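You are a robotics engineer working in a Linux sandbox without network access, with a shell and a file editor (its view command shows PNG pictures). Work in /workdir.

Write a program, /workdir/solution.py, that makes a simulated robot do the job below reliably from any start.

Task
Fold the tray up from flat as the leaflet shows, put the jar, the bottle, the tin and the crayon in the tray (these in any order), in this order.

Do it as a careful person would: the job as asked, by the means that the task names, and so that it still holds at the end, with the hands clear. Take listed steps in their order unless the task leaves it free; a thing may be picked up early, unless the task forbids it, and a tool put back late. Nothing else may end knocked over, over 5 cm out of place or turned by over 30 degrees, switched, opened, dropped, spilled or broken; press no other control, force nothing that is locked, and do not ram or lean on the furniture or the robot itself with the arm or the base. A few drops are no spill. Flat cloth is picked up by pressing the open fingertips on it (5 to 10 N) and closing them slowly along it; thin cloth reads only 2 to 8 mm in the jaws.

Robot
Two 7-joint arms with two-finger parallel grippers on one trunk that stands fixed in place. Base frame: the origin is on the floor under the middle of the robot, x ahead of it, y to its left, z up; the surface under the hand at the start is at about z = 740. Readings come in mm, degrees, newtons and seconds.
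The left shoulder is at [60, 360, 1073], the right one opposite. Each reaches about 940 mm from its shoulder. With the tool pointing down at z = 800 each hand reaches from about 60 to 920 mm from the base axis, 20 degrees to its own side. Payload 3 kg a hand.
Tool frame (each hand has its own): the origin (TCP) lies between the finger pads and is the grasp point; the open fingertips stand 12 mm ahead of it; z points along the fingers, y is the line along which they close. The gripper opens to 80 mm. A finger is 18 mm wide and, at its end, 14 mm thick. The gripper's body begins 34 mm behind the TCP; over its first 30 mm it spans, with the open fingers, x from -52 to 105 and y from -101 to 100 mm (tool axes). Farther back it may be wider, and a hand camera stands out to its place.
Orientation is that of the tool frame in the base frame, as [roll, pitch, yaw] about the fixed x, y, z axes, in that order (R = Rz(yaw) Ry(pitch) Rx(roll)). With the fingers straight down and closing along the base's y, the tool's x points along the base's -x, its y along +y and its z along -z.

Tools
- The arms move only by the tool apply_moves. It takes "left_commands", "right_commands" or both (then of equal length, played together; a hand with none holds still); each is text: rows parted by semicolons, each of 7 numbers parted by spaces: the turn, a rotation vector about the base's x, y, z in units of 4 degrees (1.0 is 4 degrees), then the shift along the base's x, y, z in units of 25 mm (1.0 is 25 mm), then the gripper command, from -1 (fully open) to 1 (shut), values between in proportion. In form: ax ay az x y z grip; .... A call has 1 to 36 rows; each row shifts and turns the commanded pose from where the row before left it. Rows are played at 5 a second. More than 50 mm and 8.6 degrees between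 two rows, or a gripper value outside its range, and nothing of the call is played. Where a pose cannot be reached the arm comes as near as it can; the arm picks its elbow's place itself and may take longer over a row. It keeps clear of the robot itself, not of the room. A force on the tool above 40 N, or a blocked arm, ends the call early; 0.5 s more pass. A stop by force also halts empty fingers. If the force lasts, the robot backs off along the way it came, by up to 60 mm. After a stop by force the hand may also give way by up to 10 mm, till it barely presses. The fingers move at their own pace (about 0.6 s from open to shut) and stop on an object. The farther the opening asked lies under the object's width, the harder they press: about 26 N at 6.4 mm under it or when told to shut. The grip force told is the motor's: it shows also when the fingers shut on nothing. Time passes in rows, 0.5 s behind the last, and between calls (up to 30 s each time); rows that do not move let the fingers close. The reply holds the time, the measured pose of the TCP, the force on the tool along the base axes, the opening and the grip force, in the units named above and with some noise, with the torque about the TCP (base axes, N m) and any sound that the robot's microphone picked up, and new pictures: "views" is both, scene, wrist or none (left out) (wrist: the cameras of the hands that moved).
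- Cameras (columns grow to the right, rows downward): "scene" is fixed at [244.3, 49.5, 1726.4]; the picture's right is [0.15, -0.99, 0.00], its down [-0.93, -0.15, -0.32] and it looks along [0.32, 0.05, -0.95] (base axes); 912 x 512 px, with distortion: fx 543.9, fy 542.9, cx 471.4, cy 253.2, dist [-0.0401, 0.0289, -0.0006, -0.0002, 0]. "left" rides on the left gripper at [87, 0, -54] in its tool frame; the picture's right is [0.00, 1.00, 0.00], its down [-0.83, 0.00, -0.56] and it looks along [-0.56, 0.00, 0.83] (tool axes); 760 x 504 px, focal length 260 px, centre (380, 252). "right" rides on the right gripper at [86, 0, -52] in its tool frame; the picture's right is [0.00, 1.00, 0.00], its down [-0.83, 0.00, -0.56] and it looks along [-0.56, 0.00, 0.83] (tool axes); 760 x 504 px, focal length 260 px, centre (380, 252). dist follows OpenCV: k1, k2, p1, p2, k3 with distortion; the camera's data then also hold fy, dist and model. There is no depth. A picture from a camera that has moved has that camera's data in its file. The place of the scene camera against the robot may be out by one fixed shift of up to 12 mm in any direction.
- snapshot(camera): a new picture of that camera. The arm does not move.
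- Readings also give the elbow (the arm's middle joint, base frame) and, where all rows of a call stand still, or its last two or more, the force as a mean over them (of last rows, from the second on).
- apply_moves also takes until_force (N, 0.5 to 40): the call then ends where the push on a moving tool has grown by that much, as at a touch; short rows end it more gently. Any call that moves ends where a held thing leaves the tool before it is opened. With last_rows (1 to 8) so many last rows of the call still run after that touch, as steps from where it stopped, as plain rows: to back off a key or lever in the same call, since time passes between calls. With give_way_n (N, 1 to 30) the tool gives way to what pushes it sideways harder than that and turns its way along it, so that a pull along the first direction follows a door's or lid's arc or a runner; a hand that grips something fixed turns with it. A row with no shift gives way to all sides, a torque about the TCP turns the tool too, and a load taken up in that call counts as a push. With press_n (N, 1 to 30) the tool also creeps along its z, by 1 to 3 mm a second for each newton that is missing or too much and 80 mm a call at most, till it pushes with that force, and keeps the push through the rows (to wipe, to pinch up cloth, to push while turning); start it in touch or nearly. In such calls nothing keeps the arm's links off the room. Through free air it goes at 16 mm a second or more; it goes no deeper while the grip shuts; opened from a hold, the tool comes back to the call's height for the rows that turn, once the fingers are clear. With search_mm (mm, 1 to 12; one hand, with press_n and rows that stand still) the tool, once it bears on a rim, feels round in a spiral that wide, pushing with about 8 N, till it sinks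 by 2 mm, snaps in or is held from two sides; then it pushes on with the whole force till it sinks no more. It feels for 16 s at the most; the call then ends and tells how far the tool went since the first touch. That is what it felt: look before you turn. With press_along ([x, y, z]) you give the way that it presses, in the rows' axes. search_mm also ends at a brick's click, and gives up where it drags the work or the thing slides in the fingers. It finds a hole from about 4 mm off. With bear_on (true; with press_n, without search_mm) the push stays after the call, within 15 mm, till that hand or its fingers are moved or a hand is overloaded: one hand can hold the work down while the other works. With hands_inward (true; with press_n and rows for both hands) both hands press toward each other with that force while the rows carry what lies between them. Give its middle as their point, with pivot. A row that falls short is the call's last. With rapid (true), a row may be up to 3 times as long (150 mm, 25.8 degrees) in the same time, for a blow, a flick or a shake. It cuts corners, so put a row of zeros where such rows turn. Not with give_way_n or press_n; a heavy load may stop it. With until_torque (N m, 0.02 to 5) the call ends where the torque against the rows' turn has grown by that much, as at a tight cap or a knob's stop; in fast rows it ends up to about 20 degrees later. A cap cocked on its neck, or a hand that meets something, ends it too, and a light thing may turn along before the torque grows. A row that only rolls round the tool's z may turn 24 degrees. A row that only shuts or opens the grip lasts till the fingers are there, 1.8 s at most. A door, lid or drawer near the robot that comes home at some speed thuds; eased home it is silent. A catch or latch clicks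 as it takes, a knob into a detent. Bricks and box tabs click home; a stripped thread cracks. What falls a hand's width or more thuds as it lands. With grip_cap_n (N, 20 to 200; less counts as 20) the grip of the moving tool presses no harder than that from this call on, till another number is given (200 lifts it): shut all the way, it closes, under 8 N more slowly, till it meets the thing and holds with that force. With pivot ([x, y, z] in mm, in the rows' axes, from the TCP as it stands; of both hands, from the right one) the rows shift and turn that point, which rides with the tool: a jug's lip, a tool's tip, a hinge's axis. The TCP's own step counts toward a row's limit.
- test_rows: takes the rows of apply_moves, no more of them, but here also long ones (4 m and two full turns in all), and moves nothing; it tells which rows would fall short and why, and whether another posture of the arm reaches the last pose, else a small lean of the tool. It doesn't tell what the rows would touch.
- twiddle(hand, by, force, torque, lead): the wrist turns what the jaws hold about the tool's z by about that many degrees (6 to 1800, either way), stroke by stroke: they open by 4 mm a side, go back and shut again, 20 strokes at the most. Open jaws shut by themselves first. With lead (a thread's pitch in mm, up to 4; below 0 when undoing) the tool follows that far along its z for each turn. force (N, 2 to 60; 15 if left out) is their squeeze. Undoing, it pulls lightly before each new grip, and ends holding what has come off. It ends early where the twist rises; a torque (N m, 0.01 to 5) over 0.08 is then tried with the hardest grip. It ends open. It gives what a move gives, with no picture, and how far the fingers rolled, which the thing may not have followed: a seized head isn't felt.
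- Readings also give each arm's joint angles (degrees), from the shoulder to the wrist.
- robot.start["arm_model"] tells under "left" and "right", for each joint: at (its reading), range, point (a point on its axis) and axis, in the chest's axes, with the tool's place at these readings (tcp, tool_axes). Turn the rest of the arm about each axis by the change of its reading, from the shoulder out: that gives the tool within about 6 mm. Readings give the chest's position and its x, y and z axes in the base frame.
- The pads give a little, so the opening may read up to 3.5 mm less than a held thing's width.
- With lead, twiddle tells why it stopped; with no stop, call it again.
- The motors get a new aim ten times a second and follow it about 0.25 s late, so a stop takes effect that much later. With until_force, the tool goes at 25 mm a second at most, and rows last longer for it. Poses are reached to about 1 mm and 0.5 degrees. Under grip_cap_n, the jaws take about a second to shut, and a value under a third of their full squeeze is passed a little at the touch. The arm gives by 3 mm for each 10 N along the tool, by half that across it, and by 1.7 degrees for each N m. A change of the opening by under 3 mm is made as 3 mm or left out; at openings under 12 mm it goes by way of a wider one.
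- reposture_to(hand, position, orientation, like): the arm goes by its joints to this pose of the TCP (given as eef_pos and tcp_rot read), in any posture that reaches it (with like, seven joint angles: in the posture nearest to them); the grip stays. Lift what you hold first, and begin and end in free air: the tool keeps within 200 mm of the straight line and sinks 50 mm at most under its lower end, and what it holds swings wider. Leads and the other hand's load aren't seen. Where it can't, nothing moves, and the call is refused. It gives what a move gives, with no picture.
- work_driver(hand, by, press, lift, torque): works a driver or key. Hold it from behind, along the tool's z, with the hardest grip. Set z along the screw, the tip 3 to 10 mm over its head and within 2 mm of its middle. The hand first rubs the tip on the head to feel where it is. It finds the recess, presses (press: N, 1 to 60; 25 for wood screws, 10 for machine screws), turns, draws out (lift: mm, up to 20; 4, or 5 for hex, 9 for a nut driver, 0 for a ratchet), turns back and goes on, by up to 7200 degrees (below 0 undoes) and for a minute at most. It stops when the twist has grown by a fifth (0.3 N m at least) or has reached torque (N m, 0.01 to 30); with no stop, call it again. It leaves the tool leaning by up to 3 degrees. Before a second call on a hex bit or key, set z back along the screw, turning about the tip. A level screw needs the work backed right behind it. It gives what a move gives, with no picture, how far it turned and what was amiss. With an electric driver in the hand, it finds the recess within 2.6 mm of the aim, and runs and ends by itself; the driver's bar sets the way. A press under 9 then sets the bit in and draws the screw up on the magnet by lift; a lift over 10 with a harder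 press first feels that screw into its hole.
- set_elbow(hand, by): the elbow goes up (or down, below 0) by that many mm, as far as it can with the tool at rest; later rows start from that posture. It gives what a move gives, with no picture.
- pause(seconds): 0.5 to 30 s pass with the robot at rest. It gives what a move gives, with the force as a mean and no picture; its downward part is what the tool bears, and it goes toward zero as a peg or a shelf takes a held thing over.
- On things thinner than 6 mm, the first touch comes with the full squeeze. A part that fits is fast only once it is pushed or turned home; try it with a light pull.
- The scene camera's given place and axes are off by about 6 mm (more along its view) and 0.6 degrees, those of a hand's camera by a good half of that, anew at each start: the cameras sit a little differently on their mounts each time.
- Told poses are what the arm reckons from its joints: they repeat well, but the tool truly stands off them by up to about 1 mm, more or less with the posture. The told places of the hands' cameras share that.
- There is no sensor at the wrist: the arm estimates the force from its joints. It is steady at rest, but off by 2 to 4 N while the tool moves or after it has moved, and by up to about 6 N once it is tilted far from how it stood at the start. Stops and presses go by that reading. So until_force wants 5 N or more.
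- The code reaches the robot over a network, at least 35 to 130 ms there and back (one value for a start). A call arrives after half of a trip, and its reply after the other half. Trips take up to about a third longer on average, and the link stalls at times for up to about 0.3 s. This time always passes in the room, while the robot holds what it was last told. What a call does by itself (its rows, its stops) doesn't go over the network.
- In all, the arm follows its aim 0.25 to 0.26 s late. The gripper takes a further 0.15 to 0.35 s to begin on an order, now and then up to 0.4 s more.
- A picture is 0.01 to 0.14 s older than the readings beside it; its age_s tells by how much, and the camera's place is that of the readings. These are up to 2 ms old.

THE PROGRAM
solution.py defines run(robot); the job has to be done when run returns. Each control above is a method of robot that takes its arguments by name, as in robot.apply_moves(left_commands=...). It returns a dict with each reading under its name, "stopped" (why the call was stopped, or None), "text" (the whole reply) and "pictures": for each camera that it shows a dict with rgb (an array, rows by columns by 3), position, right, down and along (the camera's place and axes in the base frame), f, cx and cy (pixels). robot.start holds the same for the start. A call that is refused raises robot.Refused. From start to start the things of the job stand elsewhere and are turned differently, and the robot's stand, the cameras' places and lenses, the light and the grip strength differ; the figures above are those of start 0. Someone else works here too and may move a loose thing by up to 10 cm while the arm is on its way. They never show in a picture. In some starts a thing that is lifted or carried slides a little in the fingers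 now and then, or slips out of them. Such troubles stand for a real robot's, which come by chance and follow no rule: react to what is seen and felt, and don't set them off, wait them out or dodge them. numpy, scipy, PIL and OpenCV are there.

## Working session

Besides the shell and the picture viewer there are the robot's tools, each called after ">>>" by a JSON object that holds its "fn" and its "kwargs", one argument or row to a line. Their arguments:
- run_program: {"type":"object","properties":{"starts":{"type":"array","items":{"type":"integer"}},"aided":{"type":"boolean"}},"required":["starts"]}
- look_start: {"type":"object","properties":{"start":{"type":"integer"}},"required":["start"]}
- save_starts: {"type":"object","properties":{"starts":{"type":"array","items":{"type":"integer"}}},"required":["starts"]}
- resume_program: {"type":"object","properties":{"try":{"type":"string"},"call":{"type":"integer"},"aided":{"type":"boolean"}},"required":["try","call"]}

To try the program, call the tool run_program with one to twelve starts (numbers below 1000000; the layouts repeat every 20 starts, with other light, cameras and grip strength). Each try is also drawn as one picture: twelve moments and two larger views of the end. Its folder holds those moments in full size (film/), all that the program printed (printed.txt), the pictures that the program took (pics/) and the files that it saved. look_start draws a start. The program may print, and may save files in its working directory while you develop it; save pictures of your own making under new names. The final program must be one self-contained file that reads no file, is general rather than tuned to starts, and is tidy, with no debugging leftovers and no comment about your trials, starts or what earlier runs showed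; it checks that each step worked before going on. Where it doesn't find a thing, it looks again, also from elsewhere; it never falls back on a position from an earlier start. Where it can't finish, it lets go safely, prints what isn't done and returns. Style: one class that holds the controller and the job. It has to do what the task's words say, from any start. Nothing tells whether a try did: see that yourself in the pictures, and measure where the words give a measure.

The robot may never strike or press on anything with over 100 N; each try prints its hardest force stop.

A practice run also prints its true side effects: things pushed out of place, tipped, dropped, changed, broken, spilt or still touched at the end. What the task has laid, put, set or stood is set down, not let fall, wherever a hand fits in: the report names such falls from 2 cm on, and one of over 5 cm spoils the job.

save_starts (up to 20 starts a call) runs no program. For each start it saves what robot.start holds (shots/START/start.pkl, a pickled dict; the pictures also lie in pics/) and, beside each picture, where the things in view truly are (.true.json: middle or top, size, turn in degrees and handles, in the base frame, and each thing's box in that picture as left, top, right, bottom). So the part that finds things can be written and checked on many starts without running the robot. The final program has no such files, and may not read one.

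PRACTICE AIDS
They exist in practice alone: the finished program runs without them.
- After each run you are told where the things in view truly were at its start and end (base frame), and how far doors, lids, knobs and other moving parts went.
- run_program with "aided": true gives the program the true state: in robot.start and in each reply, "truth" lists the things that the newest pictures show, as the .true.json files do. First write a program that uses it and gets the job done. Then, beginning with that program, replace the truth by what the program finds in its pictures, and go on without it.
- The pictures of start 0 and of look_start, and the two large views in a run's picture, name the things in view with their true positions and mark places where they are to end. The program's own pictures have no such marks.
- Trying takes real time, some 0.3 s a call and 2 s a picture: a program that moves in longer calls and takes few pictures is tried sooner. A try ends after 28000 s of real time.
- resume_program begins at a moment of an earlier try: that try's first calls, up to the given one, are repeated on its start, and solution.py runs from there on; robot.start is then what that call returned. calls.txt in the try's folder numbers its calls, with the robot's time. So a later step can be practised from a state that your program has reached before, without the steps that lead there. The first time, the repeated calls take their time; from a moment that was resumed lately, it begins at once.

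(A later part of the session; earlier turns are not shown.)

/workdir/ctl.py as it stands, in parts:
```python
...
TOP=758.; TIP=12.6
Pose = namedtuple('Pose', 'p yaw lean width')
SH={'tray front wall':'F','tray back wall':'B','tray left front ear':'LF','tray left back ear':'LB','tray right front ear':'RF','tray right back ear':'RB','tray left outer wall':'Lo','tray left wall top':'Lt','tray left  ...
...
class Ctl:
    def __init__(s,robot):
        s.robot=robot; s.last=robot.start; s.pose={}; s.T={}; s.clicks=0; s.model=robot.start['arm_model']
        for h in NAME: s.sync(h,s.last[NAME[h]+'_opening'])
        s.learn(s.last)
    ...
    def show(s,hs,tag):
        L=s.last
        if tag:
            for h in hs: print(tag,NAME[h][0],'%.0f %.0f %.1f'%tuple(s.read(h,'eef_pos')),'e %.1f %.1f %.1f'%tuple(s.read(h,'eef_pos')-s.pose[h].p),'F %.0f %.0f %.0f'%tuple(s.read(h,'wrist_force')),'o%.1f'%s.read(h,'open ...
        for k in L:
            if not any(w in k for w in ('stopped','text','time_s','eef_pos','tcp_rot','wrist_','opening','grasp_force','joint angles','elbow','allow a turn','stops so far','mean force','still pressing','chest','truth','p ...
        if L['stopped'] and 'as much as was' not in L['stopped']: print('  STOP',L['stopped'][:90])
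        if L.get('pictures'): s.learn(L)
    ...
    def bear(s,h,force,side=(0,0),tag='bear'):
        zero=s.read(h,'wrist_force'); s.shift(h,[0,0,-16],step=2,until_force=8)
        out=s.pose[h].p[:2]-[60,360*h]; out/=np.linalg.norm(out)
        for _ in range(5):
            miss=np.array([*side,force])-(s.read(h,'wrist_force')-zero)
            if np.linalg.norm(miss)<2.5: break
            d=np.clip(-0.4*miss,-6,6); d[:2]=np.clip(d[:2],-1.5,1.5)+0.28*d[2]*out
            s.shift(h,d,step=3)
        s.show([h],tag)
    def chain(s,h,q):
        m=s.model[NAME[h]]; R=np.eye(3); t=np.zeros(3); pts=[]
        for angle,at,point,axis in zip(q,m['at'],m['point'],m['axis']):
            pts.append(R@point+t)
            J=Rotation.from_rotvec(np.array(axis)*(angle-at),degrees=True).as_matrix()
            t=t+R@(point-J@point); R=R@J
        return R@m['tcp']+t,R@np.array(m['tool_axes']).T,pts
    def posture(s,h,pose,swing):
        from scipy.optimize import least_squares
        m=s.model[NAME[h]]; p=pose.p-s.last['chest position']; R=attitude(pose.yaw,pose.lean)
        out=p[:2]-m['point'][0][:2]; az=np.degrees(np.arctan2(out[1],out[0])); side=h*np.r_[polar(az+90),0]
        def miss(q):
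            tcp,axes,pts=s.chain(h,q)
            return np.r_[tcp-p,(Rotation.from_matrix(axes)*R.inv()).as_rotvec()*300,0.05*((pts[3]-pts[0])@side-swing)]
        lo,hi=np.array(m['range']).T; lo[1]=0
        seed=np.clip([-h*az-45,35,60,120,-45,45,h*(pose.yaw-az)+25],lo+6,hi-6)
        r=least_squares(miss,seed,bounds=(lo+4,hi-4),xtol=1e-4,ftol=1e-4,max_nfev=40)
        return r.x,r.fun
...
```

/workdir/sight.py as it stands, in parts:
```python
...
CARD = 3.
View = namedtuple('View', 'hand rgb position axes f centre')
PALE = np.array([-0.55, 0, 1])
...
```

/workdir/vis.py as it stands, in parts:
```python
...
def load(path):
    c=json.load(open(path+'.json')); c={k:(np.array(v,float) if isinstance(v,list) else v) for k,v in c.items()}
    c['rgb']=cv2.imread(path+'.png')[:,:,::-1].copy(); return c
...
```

View /workdir/tmp/m.jpg

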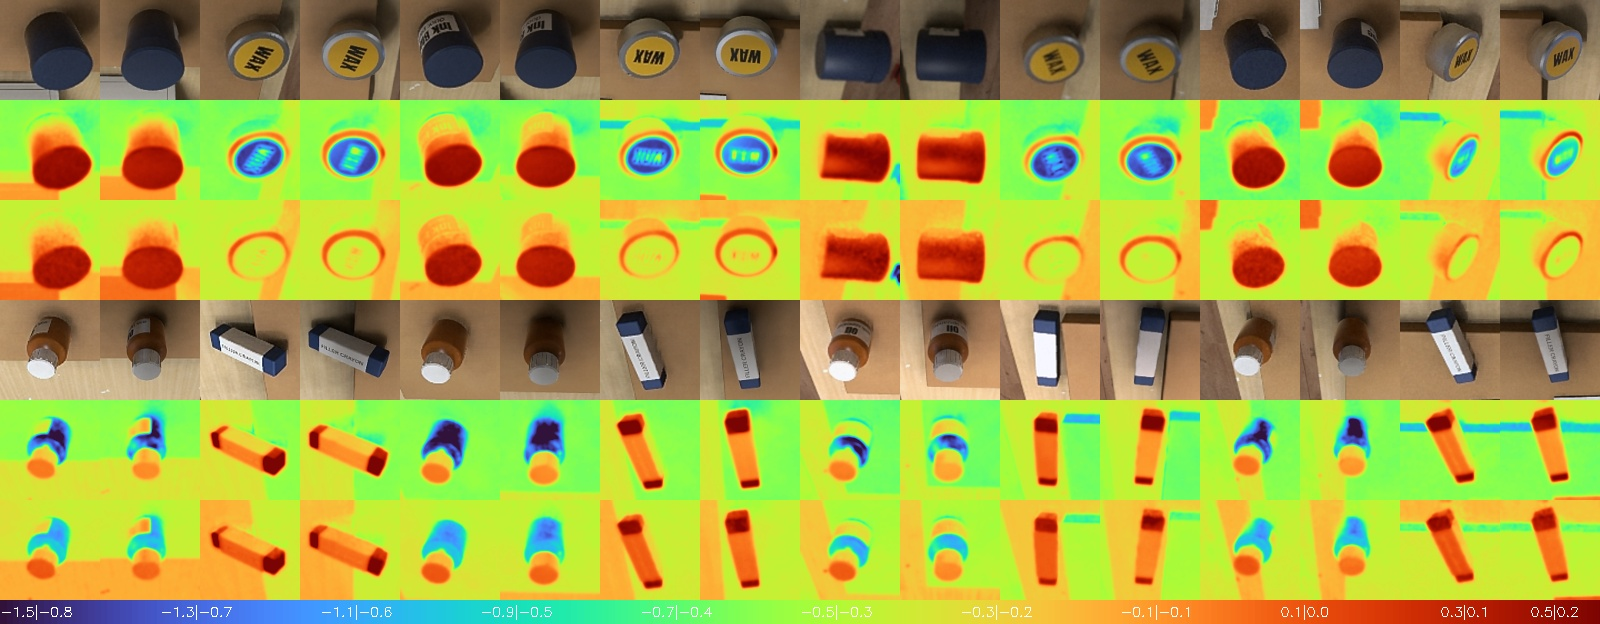

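```bash
cd /workdir && cat > job.py <<'E'
"""Fold the roll-end tray from its flat blank, then put the four things into it.

Places on the work are given as (v, u, z) in a Frame: v away from the robot, u to the left, z up
from the board's top. A hand is +1 (left) or -1 (right), which also mirrors its moves.
"""
from collections import namedtuple
from functools import partial

import cv2
import numpy as np
from scipy.ndimage import map_coordinates
from scipy.optimize import least_squares, minimize
from scipy.spatial.transform import Rotation

Frame = namedtuple('Frame', 'x y yaw')
Pose = namedtuple('Pose', 'p yaw lean width')  # yaw 0: camera toward the robot; lean: wrist toward +x, +y
View = namedtuple('View', 'hand rgb position axes f centre')
Shape = namedtuple('Shape', 'width length hold colour parts spot')
Lie = namedtuple('Lie', 'x y z heading tilt')  # a thing's middle and the way of its axis
Grasp = namedtuple('Grasp', 'pose up span height slant fits_tray')

LEFT, RIGHT = 1, -1
HANDS = {LEFT: 'left', RIGHT: 'right'}
OPEN = 80
TIP = 12.6  # fingertips ahead of the TCP
TABLE, TOP = 740., 758.  # heights of the table and of the board on it
BOARD_V, BOARD_U = 170, 350  # half sizes of the board
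CARD, RIM = 3., 61.5  # thickness of the card, height of the tray
DOWN = Rotation.from_matrix(np.diag([-1., 1., -1.]))


def polar(angle):
    return np.array([np.cos(np.radians(angle)), np.sin(np.radians(angle))])


def about(axis, angle):
    return Rotation.from_euler(axis, angle, degrees=True)


def tipped(lean):
    return Rotation.from_rotvec([-lean[1], lean[0], 0], degrees=True)


def attitude(yaw, lean):
    return tipped(lean) * about('z', yaw) * DOWN


def lean_of(up):
    return np.degrees(up[:2]) / np.sinc(np.arccos(np.clip(up[2], -1, 1)) / np.pi)


def to_base(frame, p):
    return about('z', frame.yaw).apply(p) + [frame.x, frame.y, TOP]


def to_frame(frame, p):
    return about('z', -frame.yaw).apply(np.asarray(p) - [frame.x, frame.y, TOP])


def placed(frame, p, yaw, width, lean=(0, 0), tip=(0, 0, TIP)):
    """The pose that brings the tool's point `tip` to p; yaw and lean are taken in the frame."""
    yaw, lean = yaw + frame.yaw, about('z', frame.yaw).apply([*lean, 0])[:2]
    return Pose(to_base(frame, p) - attitude(yaw, lean).apply(tip), yaw, lean, width)


def edges(z, *lines):
    return np.array([[(*a, z), (*b, z)] for a, b in lines], float)


def opposite(lines):
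    return lines * [-1, -1, 1]


def drum(radius, low, high):
    return np.array([(*radius * polar(a), z) for a in range(0, 360, 20) for z in (low, high)])


def bar(low, high):
    return np.array([(x, y, z) for x in (-9., 9.) for y in (-9., 9.) for z in (low, high)])


def ramp(value, start, end):
    return np.clip((value - start) / (end - start), 0, 1)


# Outlines, each edge with the card (or the board) on its left, and the colour mixes that show them.
FLAP = edges(CARD, ((64, 176), (61.5, 228)), ((59, 230), (52, 230)), ((18, 230), (-18, 230)),
             ((-52, 230), (-59, 230)), ((-61.5, 228), (-64, 176)))
FLAT_WALL = edges(CARD, ((72, -168), (107, -168)), ((125.5, -104), (125.5, 104)), ((107, 168), (72, 168)))
ROLL = edges(RIM - 1.5, ((64, 109.5), (-64, 109.5)))
WALL_TOP = edges(RIM, ((66.5, -96), (66.5, 96)))
BLANK = np.vstack([FLAP, opposite(FLAP), FLAT_WALL, opposite(FLAT_WALL)])
BOARD = edges(0, ((-BOARD_V, 340), (-BOARD_V, -340)), ((-160, -BOARD_U), (160, -BOARD_U)),
              ((160, BOARD_U), (-160, BOARD_U)))
PALE, BROWN = np.array([-0.55, 0, 1]), np.array([1, -1.25, 0])
BOARD_COLOUR = np.array([1, 0.74, 0.51])

# A thing's parts lie along its z. Each weighs the colours (blue, grey, yellow, amber, wood) that it covers.
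# hold: height of the fingertips over its foot; spot: its place (v, u) in the tray and the hand's yaw there.
BLUE, GREY, YELLOW, AMBER = range(4)
THINGS = {
    'crayon': Shape(18, 70, 7, BLUE, [(bar(-35, -25), (1, -0.3, -1, -1, -1)), (bar(25, 35), (1, -0.3, -1, -1, -1)),
                                      (bar(-25, 25), (-0.5, 0.5, -1, -1, -1))], (-28, -52, 90)),
    'tin': Shape(50, 24, 11, YELLOW, [(drum(20.5, 12, 12), (-1, -0.3, 1, -0.5, -0.5)),
                                      (drum(25, 12, 12), (0, 0.3, 0.3, -0.5, -0.5))], (-28, 38, 0)),
    'bottle': Shape(33, 52, 16, AMBER, [(drum(16.5, -26, 9), (-1, 0, 0, 1, -0.7)),
                                        (drum(10, 13, 26), (-0.5, 0.7, -0.3, -0.3, -1))], (28, -42, 0)),
    'jar': Shape(45, 52, 22, BLUE, [(drum(22.5, -26, 26), (1, 0, -1, -1, -1))], (30, 40, 0)),
}

# Points on the underside of the gripper's body and camera, in the tool's axes.
BODY = np.array([(x, y, 34.) for x in (-31, 0, 31) for y in range(-100, 101, 20)]
                + [(x, y, 40.) for x in (-52, 55, 80, 105) for y in (-22, 0, 22)]) * [1, 1, -1]


class Job:
    def __init__(self, robot):
        self.robot = robot
        self.reply = robot.start
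        self.pose = {}
        for h in HANDS:
            self.take_pose(h, self.read(h, 'opening'))
        self.mount = {h: np.zeros(6) for h in HANDS}
        self.gain = {}
        self.board = self.tray = Frame(680, 0, 0)
        self.near = LEFT
        self.clicks = 0
        self.outline = BLANK
        self.shut_ends = set()
        self.lies = {}
        self.packed = set()

    # ---------------------------------------------------------------- the arms

    def read(self, h, what):
        return np.array(self.reply[f'{HANDS[h]}_{what}'], float)

    @staticmethod
    def pose_of(h, p, turn, width):
        """The Pose for a rotation, with the yaw inside the range of that hand's wrist."""
        lean = lean_of(-turn.as_matrix()[:, 2])
        yaw = (tipped(lean).inv() * turn * DOWN.inv()).as_rotvec(degrees=True)[2]
        return Pose(p, (yaw + 180 + 65 * h) % 360 - 180 - 65 * h, lean, width)

    def take_pose(self, h, width):
        turn = Rotation.from_euler('xyz', self.read(h, 'tcp_rot'), degrees=True)
        self.pose[h] = self.pose_of(h, self.read(h, 'eef_pos'), turn, width)

    def rows(self, h, path):
        rows = []
        for b in path:
            a, self.pose[h] = self.pose[h], b
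            turn = (attitude(b.yaw, b.lean) * attitude(a.yaw, a.lean).inv()).as_rotvec(degrees=True)
            numbers = *turn / 4, *(b.p - a.p) / 25, np.clip(1 - b.width / 40, -1, 1)
            rows.append(' '.join(f'{n:.4f}' for n in numbers))
        return '; '.join(rows)

    def play(self, paths, **options):
        """Play a list of poses for each hand. Tells whether a touch ended it; any other stop raises."""
        count = max(map(len, paths.values()))
        paths = {h: path + path[-1:] * (count - len(path)) for h, path in paths.items()}
        for i in range(0, count, 36):
            before = dict(self.pose)
            commands = {f'{HANDS[h]}_commands': self.rows(h, path[i:i + 36]) for h, path in paths.items()}
            try:
                self.reply = self.robot.apply_moves(**commands, **options)
            except self.robot.Refused as refusal:
                self.pose = before
                raise RuntimeError(f'a move was refused: {refusal}') from refusal
            self.clicks += str(self.reply.get('heard')).count('click')
            stop = self.reply['stopped']
            if stop or any(np.linalg.norm(self.pose[h].p - self.read(h, 'eef_pos')) > 18 for h in paths):
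                for h in paths:
                    self.take_pose(h, self.pose[h].width)
                if stop and 'until_force' in options:
                    return True
                raise RuntimeError(stop or 'an arm fell short')
        return False

    def path(self, h, goals, step):
        a, path = self.pose[h], []
        for b in goals:
            turn = np.hypot(b.yaw - a.yaw, np.linalg.norm(b.lean - a.lean))
            count = int(np.ceil(max(np.linalg.norm(b.p - a.p) / step, turn / 7.5, 1)))
            path += [Pose(*(x + (y - x) * k / count for x, y in zip(a, b))) for k in range(1, count + 1)]
            a = b
        return path

    def move(self, h, *goals, step=35, **options):
        return self.play({h: self.path(h, goals, step)}, **options)

    def beside(self, h, way):
        return self.pose[h]._replace(p=self.pose[h].p + way)

    def shift(self, h, way, **options):
        return self.move(h, self.beside(h, way), **options)

    def grip(self, h, width):
        self.play({h: [self.pose[h]._replace(width=width)]})
        return float(self.read(h, 'opening'))

    def dwell(self, h, seconds):
        self.play({h: [self.pose[h]] * round(5 * seconds)})

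    def bear_down(self, h, force, side=(0, 0)):
        """Touch down and press. The arm bends outward under the load, so that drag is taken out too."""
        zero = self.read(h, 'wrist_force')
        self.shift(h, [0, 0, -16], step=2, until_force=8)
        outward = self.pose[h].p[:2] - [60, 360 * h]
        outward /= np.linalg.norm(outward)
        for _ in range(6):
            miss = [*side, force] - (self.read(h, 'wrist_force') - zero)
            if np.linalg.norm(miss) < 2.5:
                return
            way = np.clip(-0.4 * miss, -6, 6)
            way[:2] = np.clip(way[:2], -1.5, 1.5) + 0.28 * way[2] * outward
            self.shift(h, way, step=3)
        if miss[2] > force / 2:
            raise RuntimeError('the holding hand found nothing to bear on')

    def posture(self, h, pose, swing):
        """Joint angles for a pose, with the elbow swung `swing` mm outward, away from the other arm."""
        arm = self.robot.start['arm_model'][HANDS[h]]
        goal, turn = pose.p - self.reply['chest position'], attitude(pose.yaw, pose.lean)
        ahead = goal[:2] - arm['point'][0][:2]
        bearing = np.degrees(np.arctan2(ahead[1], ahead[0]))
        outward = h * np.r_[polar(bearing + 90), 0]

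        def misses(angles):
            axes, origin, joints = np.eye(3), np.zeros(3), []
            for angle, at, point, axis in zip(angles, arm['at'], arm['point'], arm['axis']):
                joints.append(axes @ point + origin)
                joint = Rotation.from_rotvec(np.multiply(axis, angle - at), degrees=True).as_matrix()
                origin, axes = origin + axes @ (point - joint @ point), axes @ joint
            tool = Rotation.from_matrix(axes @ np.transpose(arm['tool_axes']))
            return np.r_[axes @ arm['tcp'] + origin - goal, (tool * turn.inv()).as_rotvec() * 300,
                         ((joints[3] - joints[0]) @ outward - swing) / 20]

        low, high = np.array(arm['range'], float).T
        low[1] = 0
        seed = np.clip([-h * bearing - 45, 35, 60, 120, -45, 45, h * (pose.yaw - bearing) + 25], low + 6, high - 6)
        return least_squares(misses, seed, bounds=(low + 4, high - 4), xtol=1e-4, ftol=1e-4, max_nfev=40).x

    def rise(self, h):
        if self.pose[h].p[2] < TOP + 130:
            self.shift(h, [0, 0, TOP + 135 - self.pose[h].p[2]])

    def hover(self, h, pose, swing=100):
        """Go through free air to the pose, or to a safe height over it."""
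        self.rise(h)
        if abs(pose.width - self.pose[h].width) > 1:
            self.grip(h, pose.width)
        pose = pose._replace(p=np.maximum(pose.p, [-np.inf, -np.inf, TOP + 135]))
        if max(np.abs(np.subtract(a, b)).max() for a, b in zip(pose, self.pose[h])) < 12:
            self.move(h, pose)
            return
        try:
            self.reply = self.robot.reposture_to(
                hand=HANDS[h], position=pose.p.tolist(), like=self.posture(h, pose, swing).tolist(),
                orientation=attitude(pose.yaw, pose.lean).as_euler('xyz', degrees=True).tolist())
        except self.robot.Refused:
            self.move(h, pose)
            return
        self.pose[h] = pose
        if self.reply['stopped']:
            self.take_pose(h, pose.width)
            raise RuntimeError(self.reply['stopped'])

    def rest_pose(self, h):
        return placed(self.board, (-175, 350 * h, 240), 0, OPEN)

    def stand_by(self, *hands):
        for h in hands:
            self.rise(h)
        for h in hands:
            self.hover(h, self.rest_pose(h), 60)

    def let_go(self):
        """Ease both grips and draw the hands up, whatever state a step has left them in."""
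        for h in HANDS:
            for _ in range(3):
                try:
                    if self.pose[h].width < self.read(h, 'opening') - 1:
                        self.grip(h, min(self.read(h, 'opening') + 12, OPEN))
                    self.rise(h)
                    break
                except RuntimeError as trouble:
                    print(f'The {HANDS[h]} hand is held up: {trouble}')

    # ---------------------------------------------------------------- pictures

    def picture(self, h):
        self.dwell(h, 0.4)
        shot = self.robot.snapshot(camera=HANDS[h])['pictures'][HANDS[h]]
        return self.view_of(h, shot)

    @staticmethod
    def view_of(h, shot):
        return View(h, np.float32(shot['rgb']), np.array(shot['position']),
                    np.array([shot['right'], shot['down'], shot['along']]), shot['f'],
                    np.array([shot['cx'], shot['cy']]))

    def look_down(self, h, p, height=170):
        """A picture from straight over the point p."""
        self.hover(h, placed(Frame(*p[:2], self.board.yaw), (-45, 0, height), -180 * h, OPEN, (-30, 0)))
        return self.picture(h)

    def camera(self, view):
        """The camera's place and axes, set right by the measured error of its mount."""
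        mount = self.mount[view.hand]
        return view.position + mount[:3] @ view.axes, cv2.Rodrigues(np.radians(mount[3:]))[0].T @ view.axes

    def project(self, view, points):
        position, axes = self.camera(view)
        seen = (points - position) @ axes.T
        return view.centre + view.f * seen[..., :2] / np.maximum(seen[..., 2:], 1)

    def ground(self, view, pixel, z):
        position, axes = self.camera(view)
        ray = np.r_[(pixel - view.centre) / view.f, 1] @ axes
        return position + ray * (z - position[2]) / min(ray[2], -1e-3)

    @staticmethod
    def in_sight(view, pixels):
        """Which pixels lie in the picture and clear of the open fingers and the gripper's body."""
        side, low = np.moveaxis(pixels - view.centre, -1, 0)
        finger = (low > 75) & (abs(side) > 88) & (abs(side) < 98 + low)
        return (abs(side) < view.centre[0] - 4) & (low > 4 - view.centre[1]) & (low < 185) & ~finger

    @staticmethod
    def sample(image, pixels):
        return map_coordinates(image, np.moveaxis(pixels[..., ::-1] - 0.5, -1, 0), order=1, mode='nearest')

    # ---------------------------------------------------------------- finding the card and the board

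    @staticmethod
    def stations(outline):
        """Points along an outline, and for each a second point 1 mm farther along its edge."""
        pairs = []
        for a, b in outline:
            length = np.linalg.norm(b - a)
            pairs += [(p, p + (b - a) / length) for p in np.linspace(a, b, int(length / 6) + 2)]
        return np.moveaxis(pairs, 1, 0)

    def across(self, view, frame, stations):
        """The stations' pixels and the outline's outward normals there."""
        a, b = (self.project(view, to_base(frame, p)) for p in stations)
        normal = (b - a)[:, ::-1] * [-1, 1]
        return a, normal / np.maximum(np.linalg.norm(normal, axis=1, keepdims=True), 1e-6)

    def search_outline(self, views, outline, mix, guess, reach, turn):
        """The frame within `reach` mm and `turn` degrees of the guess where the outline shows best."""
        cell = 4
        half = int(np.linalg.norm(outline[..., :2], axis=2).max() / cell) + 4
        span = np.arange(-half - reach // cell, half + reach // cell + 1) * cell
        grid = np.stack(np.meshgrid(guess.x + span, guess.y + span, TOP + np.median(outline[..., 2]),
                                    indexing='ij'), -1)[:, :, 0]
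        total = count = 0
        for view in views:
            pixels = self.project(view, grid)
            seen = self.in_sight(view, pixels)
            total, count = total + seen * self.sample(cv2.blur(view.rgb @ mix, (3, 3)), pixels), count + seen
        plan = np.float32(total / np.maximum(count, 1))
        at, onward = self.stations(outline)
        outward = np.cross(onward - at, [0, 0, 5])
        found = []
        for yaw in guess.yaw + np.arange(-turn, turn + 1, 2):
            kernel = np.zeros((2 * half + 1,) * 2, np.float32)
            for sign in (1, -1):
                cells = np.rint(about('z', yaw).apply(at - sign * outward) / cell).astype(int) + half
                np.add.at(kernel, (cells[:, 0], cells[:, 1]), sign)
            _, score, _, (j, i) = cv2.minMaxLoc(cv2.matchTemplate(plan, kernel, cv2.TM_CCORR))
            found.append((score, Frame(*grid[i + half, j + half, :2], yaw)))
        return max(found)[1]

    def fit_outline(self, views, outline, mix, frame, calibrate=False):
        """Draw the outline onto the pictures' edges, with the cameras' mounts free too if asked.

        Returns the frame and the share of the outline that lies on an edge."""
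        stations = self.stations(outline)
        images = [cv2.GaussianBlur(view.rgb @ mix, (0, 0), 0.7) for view in views]
        hands = list(HANDS) if calibrate else []
        doubt = np.tile([4, 4, 4, 0.4, 0.4, 0.4], len(hands))

        def misses(x, marks):
            self.mount.update(zip(hands, x[3:].reshape(-1, 6)))
            gaps = [((self.project(view, to_base(Frame(*x[:3]), p)) - edge) * normal)[good].sum(1)
                    for view, p, edge, normal, good in marks]
            return np.concatenate([*gaps, (x[:3] - frame) / 10, x[3:] / doubt])

        for reach in (9, 5, 3, 2):
            steps = np.arange(-reach, reach + 0.1, 0.5)
            marks, shown = [], 0
            for view, image in zip(views, images):
                at, normal = self.across(view, frame, stations)
                line = at[:, None] + steps[:, None] * normal[:, None]
                fall = self.sample(image, line - normal[:, None]) - self.sample(image, line + normal[:, None])
                weight = np.maximum(fall - 0.75 * fall.max(1, keepdims=True), 0) + 1e-9
                seen = self.in_sight(view, at)
                good = seen & (fall.max(1) > 5) & (abs(steps[fall.argmax(1)]) < reach)
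                marks.append((view, stations[0], at + normal * (weight @ steps / weight.sum(1))[:, None], normal, good))
                shown += seen.sum()
            x = np.concatenate([frame, *(self.mount[h] for h in hands)])
            x = least_squares(misses, x, args=(marks,), loss='cauchy', f_scale=reach / 4, x_scale='jac', max_nfev=30).x
            gaps = misses(x, marks)[:-len(x)]
            frame = Frame(*x[:3])
        return frame, np.sum(abs(gaps) < 1.2) / max(shown, 30)

    def panel_angle(self, view, edge_at, angles):
        """The angle at which a hinged panel's free edge, edge_at(angle), shows most clearly."""
        image = cv2.GaussianBlur(view.rgb @ PALE, (0, 0), 0.7)

        def contrast(angle):
            at, normal = self.across(view, self.tray, self.stations([edge_at(angle)]))
            fall = self.sample(image, at - 1.2 * normal) - self.sample(image, at + 1.2 * normal)
            return np.percentile(fall * self.in_sight(view, at), 30)

        return max(angles, key=contrast)

    def survey(self):
        """Find the blank and the board; views from all round also give the cameras' mounts and colours."""
        self.play({h: self.path(h, [Pose(np.array([470., 220 * h, 1030]), 0, np.zeros(2), OPEN)], 35) for h in HANDS})
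        for lean in (0, -12, 12):
            self.play({h: self.path(h, [self.pose[h]._replace(lean=np.array([lean, 0]))], 35) for h in HANDS})
            views = [self.picture(h) for h in HANDS]
            guess = self.search_outline(views, BLANK, PALE, self.tray, 280, 30)
            tray, share = self.fit_outline(views, BLANK, PALE, guess)
            if share > 0.25:
                break
        else:
            raise RuntimeError('the flat tray was not found')
        self.board = self.tray = tray
        self.stand_by(*HANDS)
        views += [self.picture(h) for h in HANDS]
        overhead = []
        for h in HANDS:
            self.hover(h, placed(tray, (-30, 110 * h, 170), -90 * h, OPEN))
            views.append(self.picture(h))
            overhead.append(self.look_down(h, tray))
            self.stand_by(h)
        self.tray, share = self.fit_outline(views + overhead, BLANK, PALE, tray, calibrate=True)
        guess = self.search_outline(overhead, BOARD, BROWN, self.tray, 120, 20)
        self.board, board_share = self.fit_outline(overhead, BOARD, BROWN, guess)
        if share < 0.4 or board_share < 0.25:
            raise RuntimeError('the tray and its board could not be measured')
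        self.near = LEFT if self.board.y > 0 else RIGHT
        self.balance(overhead)
        self.spot_things(views + overhead)

    def balance(self, views):
        bare = to_base(self.board, [(v, u, 0) for v in range(-120, 121, 20) for u in (-280, -260, 260, 280)])
        for view in views:
            pixels = self.project(view, bare)
            colour = np.median([self.sample(view.rgb[..., k], pixels) for k in range(3)], axis=1)
            self.gain[view.hand] = BOARD_COLOUR * colour[0] / colour

    def find_tray(self, h, u=0):
        """Measure where the tray is now, from over its point (0, u). Returns the picture."""
        for height, reach, turn in ((170, 28, 8), (260, 120, 40), (215, 180, 60)):
            view = self.look_down(h, to_base(self.tray, (0, u, 0)), height)
            guess = self.search_outline([view], self.outline, PALE, self.tray, reach, turn)
            tray, share = self.fit_outline([view], self.outline, PALE, guess)
            if share > 0.6:
                self.tray = tray
                return view
        raise RuntimeError('the tray was not found')

    def wall_angle(self, view, side):
        def top_edge(angle):
            v, z = [66, 1.5] + 59.5 * polar(angle) + 1.5 * polar(angle + 90)
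            return np.array([(side * v, -side * 80, z), (side * v, side * 80, z)])

        return self.panel_angle(view, top_edge, np.arange(0, 110, 0.5))

    def ear_angle(self, view, h, side):
        def top_edge(angle):
            ends = [[105, 0] + r * polar(angle) + 1.5 * polar(angle + 90) for r in (8, 36)]
            return np.array([(side * (70 - n), h * u, 57 + 0.07 * n) for u, n in ends])[::side * h]

        return self.panel_angle(view, top_edge, np.arange(-15, 125, 1.))

    # ---------------------------------------------------------------- finding the things

    def colours(self, view):
        """How blue, grey, yellow, amber and wooden each pixel is."""
        red, green, blue = np.moveaxis(np.log(cv2.GaussianBlur(view.rgb, (0, 0), 0.9) * self.gain[view.hand] + 6), 2, 0)
        cold, fresh = blue - red, green - red
        layers = [ramp(cold, 0.1, 0.3), ramp(cold, -0.35, -0.15) - ramp(cold, 0.1, 0.3),
                  ramp(cold, -0.75, -0.9) * ramp(fresh, -0.36, -0.28),
                  ramp(fresh, -0.38, -0.48) * ramp(fresh, -1.1, -0.9)]
        layers = np.stack([*layers, np.maximum(1 - sum(layers), 0)], -1)
        return layers * self.in_sight(view, np.moveaxis(np.indices(cold.shape)[::-1], 0, -1))[..., None]

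    def floor_under(self, p):
        """Height of the table, the board or the tray's floor under the points p."""
        v, u = abs(to_frame(self.board, p)).T[:2]
        return np.where((v < BOARD_V) & (u < BOARD_U), TOP + CARD * self.over_tray(p), TABLE)

    def over_tray(self, p, margin=0):
        v, u = abs(to_frame(self.tray, p)).T[:2]
        return (v < 65 + margin) & (u < 100 + margin)

    @staticmethod
    def half_height(shape, tilt):
        return abs(polar(tilt)) @ [shape.length / 2, shape.width / 2]

    def resting(self, shape, x, y, heading, tilt):
        return Lie(x, y, self.floor_under([x, y, 0]) + self.half_height(shape, tilt), heading, tilt)

    def blobs(self, view, layer, near, reach):
        """Where on the table the larger patches of one colour lie."""
        _, _, stats, middles = cv2.connectedComponentsWithStats(np.uint8(layer > 0.5))
        for (*_, area), middle in zip(stats[1:], middles[1:]):
            p = self.ground(view, middle, TOP + 20)
            v, u, _ = to_frame(self.board, p)
            area *= (np.linalg.norm(p - view.position) / view.f) ** 2
            if 40 < area < 6000 and -450 < v < 220 and abs(u) < 470 and np.hypot(*p[:2] - near[:2]) < reach:
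                yield area, p

    def match(self, name, views, near, reach):
        """The lie of a thing within `reach` of `near` that explains the pictures best, or None."""
        shape = THINGS[name]
        layers = [self.colours(view) for view in views]
        sums = [[np.cumsum(w := layer @ weights, 1) - w / 2 for _, weights in shape.parts] for layer in layers]
        knots = ((np.arange(8) + 0.5) / 8)[:, None, None]

        def cover(lie, used):
            """The parts' weighted colours summed over their silhouettes (by Green's rule), and their area."""
            turn = Rotation.from_euler('yz', [lie.tilt, lie.heading], degrees=True).as_matrix()
            score = area = 0
            for i, scale in used:
                for (points, _), summed in zip(shape.parts, sums[i]):
                    hull = cv2.convexHull(np.float32(self.project(views[i], points @ turn.T + lie[:3])))[:, 0]
                    step = np.roll(hull, -1, 0) - hull
                    score += scale * self.sample(summed, hull + knots * step).mean(0) @ step[:, 1]
                    area += scale * cv2.contourArea(hull)
            return score, area

        def climb(make, x, used):
            simplex = x + np.vstack([np.zeros(len(x)), 5 * np.eye(len(x))])
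            best = minimize(lambda x: -cover(make(*x), used)[0], x, method='Nelder-Mead',
                            options=dict(initial_simplex=simplex, xatol=0.3, fatol=1e9))
            return -best.fun, make(*best.x)

        starts = []
        for _, p in sorted((blob for view, layer in zip(views, layers)
                            for blob in self.blobs(view, layer[..., shape.colour], near, reach)), key=lambda b: -b[0]):
            if all(np.linalg.norm(p - q) > 25 for q in starts):
                starts.append(p)
        tilts = (90,) if name == 'crayon' else (0, 45, 90)
        found = []
        for p in starts[:6]:
            used = [(i, (np.linalg.norm(p - view.position) / view.f) ** 2) for i, view in enumerate(views)
                    if self.in_sight(view, self.project(view, p + drum(15, 0, 0))).all()]
            used = sorted(used, key=lambda entry: entry[1])[:3]
            if not used:
                continue
            free, level = [], []
            for tilt in tilts:
                trials = [self.resting(shape, p[0] + dx, p[1] + dy, heading, tilt) for dx in (-20, 0, 20)
                          for dy in (-20, 0, 20) for heading in range(0, 360, 30 if tilt else 360)]
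                start = max(trials, key=lambda lie: cover(lie, used)[0])
                free.append(climb(Lie, np.array(start), used))
            score, lie = max(free)
            flat = 90 * round(lie.tilt / 90)
            settled = climb(partial(self.resting, shape, tilt=flat), np.array([lie.x, lie.y, lie.heading]), used)
            if settled[0] > 0.9 * score:
                score, lie = settled
            found.append((score / cover(lie, used)[1], lie))
        self.note = sorted(found)[::-1]
        share, lie = max(found, default=(0, None))
        return lie if share > 0.15 else None

    def spot_things(self, views):
        for name in THINGS:
            lie = self.match(name, views, np.array(self.board), 700)
            if lie:
                self.lies[name] = lie
E
cat > t4.py <<'E'
import pickle,time,sys
from job import *
np.set_printoptions(precision=1,suppress=True,linewidth=200)
for st in (22,26,27,33):
    V,T=pickle.load(open(f'runs/038_start{st}/views.pkl','rb'))
    J=Job.__new__(Job); J.mount={h:np.zeros(6) for h in HANDS}; J.gain={}
    views=lambda I:[J.view_of(V[i][1],V[i][2]) for i in I]
    f=J.search_outline(views((0,1)),BLANK,PALE,Frame(680,0,0),280,30)
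    I=(0,1,2,12,10,11,20,21)
    J.tray,q=J.fit_outline(views(I),BLANK,PALE,f,True)
    J.board,q2=J.fit_outline(views((11,21)),BOARD,BROWN,J.search_outline(views((11,21)),BOARD,BROWN,J.tray,120,20))
    J.balance(views((11,21))); print(st,'%.2f %.2f'%(q,q2),to_frame(J.tray,[*J.board[:2],0]),J.wall_angle(views([11])[0],-1),J.wall_angle(views([11])[0],1))
    for n in THINGS:
        c=np.array(T[n]['centre'],float); print('  ',n,'yaw',T[n]['yaw'],'tilt',T[n]['tilt'],end=' ')
        for vs,r in ((views(I),700),([J.view_of(v[1],v[2]) for v in V if v[0]==n],120)):
            t=time.time(); l=J.match(n,vs,c,r)
            print('|',np.array(l)-np.r_[c,0,0] if l else None,*['%.2f'%s for s,_ in J.note[:4]],'%.1fs'%(time.time()-t),end=' ')
        print()
E
python3 t4.py
```

```text
22 0.95 0.88 [  24.8    0.5 -758. ] 0.0 0.0
   crayon yaw 82.0 tilt 28 | [201.4 572.   54.5  37.4 130.5] 0.32 0.11 0.07 0.02 0.9s | None 0.10 0.08 0.4s 
   tin yaw -21.0 tilt 0 | [1.6 1.7 0.  5.8 0. ] 0.29 0.4s | [-0.   0.7  0.   0.8  0. ] 0.24 0.3s 
   bottle yaw -33.0 tilt 0 | [ -5.8   5.7   5.9 302.6  45.7] 0.39 0.35 0.35 0.12 2.0s | [-2.1 -1.7  0.  -2.4  0. ] 0.21 0.3s 
   jar yaw 155.0 tilt 0 | [ 12.7  12.3   1.5  50.4 127. ] 0.53 0.27 0.24 -0.17 0.9s | [  9.6  -0.6   8.2 332.2  45.4] 0.56 0.2s 
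26 0.98 0.76 [  24.9    0.3 -758. ] 0.0 52.0
   crayon yaw -171.0 tilt 0 | [196.4 622.9  30.5 245.9  55.9] 0.28 0.13 -0.01 -0.07 1.0s | [ 2.  -1.2  0.   9.3 90. ] 0.18 0.17 0.4s 
   tin yaw -96.0 tilt 0 | [-0.6 -1.2  0.  11.3  0. ] 0.24 0.4s | [-2.4  0.1  0.   4.8  0. ] 0.19 0.3s 
   bottle yaw 98.0 tilt 0 | [ -2.4   2.6   3.6 303.2  37.2] 0.43 0.29 0.28 0.19 1.8s | [ 2.  -1.3  0.   4.   0. ] 0.41 0.3s 
   jar yaw -35.0 tilt 0 | [  7.5  13.    6.  241.6  50.7] 0.40 0.26 0.02 0.00 1.1s | [ 15.5   0.2  -4.5  -1.  -38. ] 0.52 0.2s 
27 0.97 0.56 [  25.1   -0.6 -758. ] 0.0 0.0
   crayon yaw 173.0 tilt 90 | [-0.3 -0.2 15.  -8.2 92.2] 0.15 0.13 -0.01 -0.24 1.1s | [ 0.9 -0.4  0.  -7.3 90. ] 0.21 0.21 0.4s 
   tin yaw 26.0 tilt 0 | [ 0.4 -0.9  0.  19.5  0. ] 0.33 0.4s | [-0.5  0.1  0.   0.8  0. ] 0.24 0.3s 
   bottle yaw -102.0 tilt 0 | [-182.   204.7    0.    -1.8    0. ] 0.20 0.17 0.08 0.05 1.5s | None 0.13 0.4s 
   jar yaw 177.0 tilt 90 | [ 97.4  14.7 -84.2 118.6  63.7] 0.67 0.67 0.4s | [ 4.5 -0.1  1.5 91.6 90. ] 0.41 0.2s 
33 0.91 0.60 [  24.6    1.6 -758. ] 0.0 0.5
   crayon yaw 13.0 tilt 0 | [214.2 507.4  25.9  73.5 134.5] 0.30 0.28 0.25 0.19 1.3s | [ 0.4  0.6  0.  12.1 90. ] 0.22 0.21 0.4s 
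   tin yaw 81.0 tilt 41 | None 0.2s | None 0.07 0.4s 
   bottle yaw 142.0 tilt 0 | [ 1.1e+08  5.0e+08 -7.7e+08  5.1e+07 -2.9e+07] 0.35 0.33 0.22 0.18 1.9s | [-0.1 -0.7  0.   2.2  0. ] 0.28 0.3s 
   jar yaw -171.0 tilt 0 | [  4.2   9.6   2.4  73.5 137.2] 0.49 0.49 0.46 0.13 1.2s | [ 15.1   1.4  -4.2 191.2  35.6] 0.47 0.2s 
```

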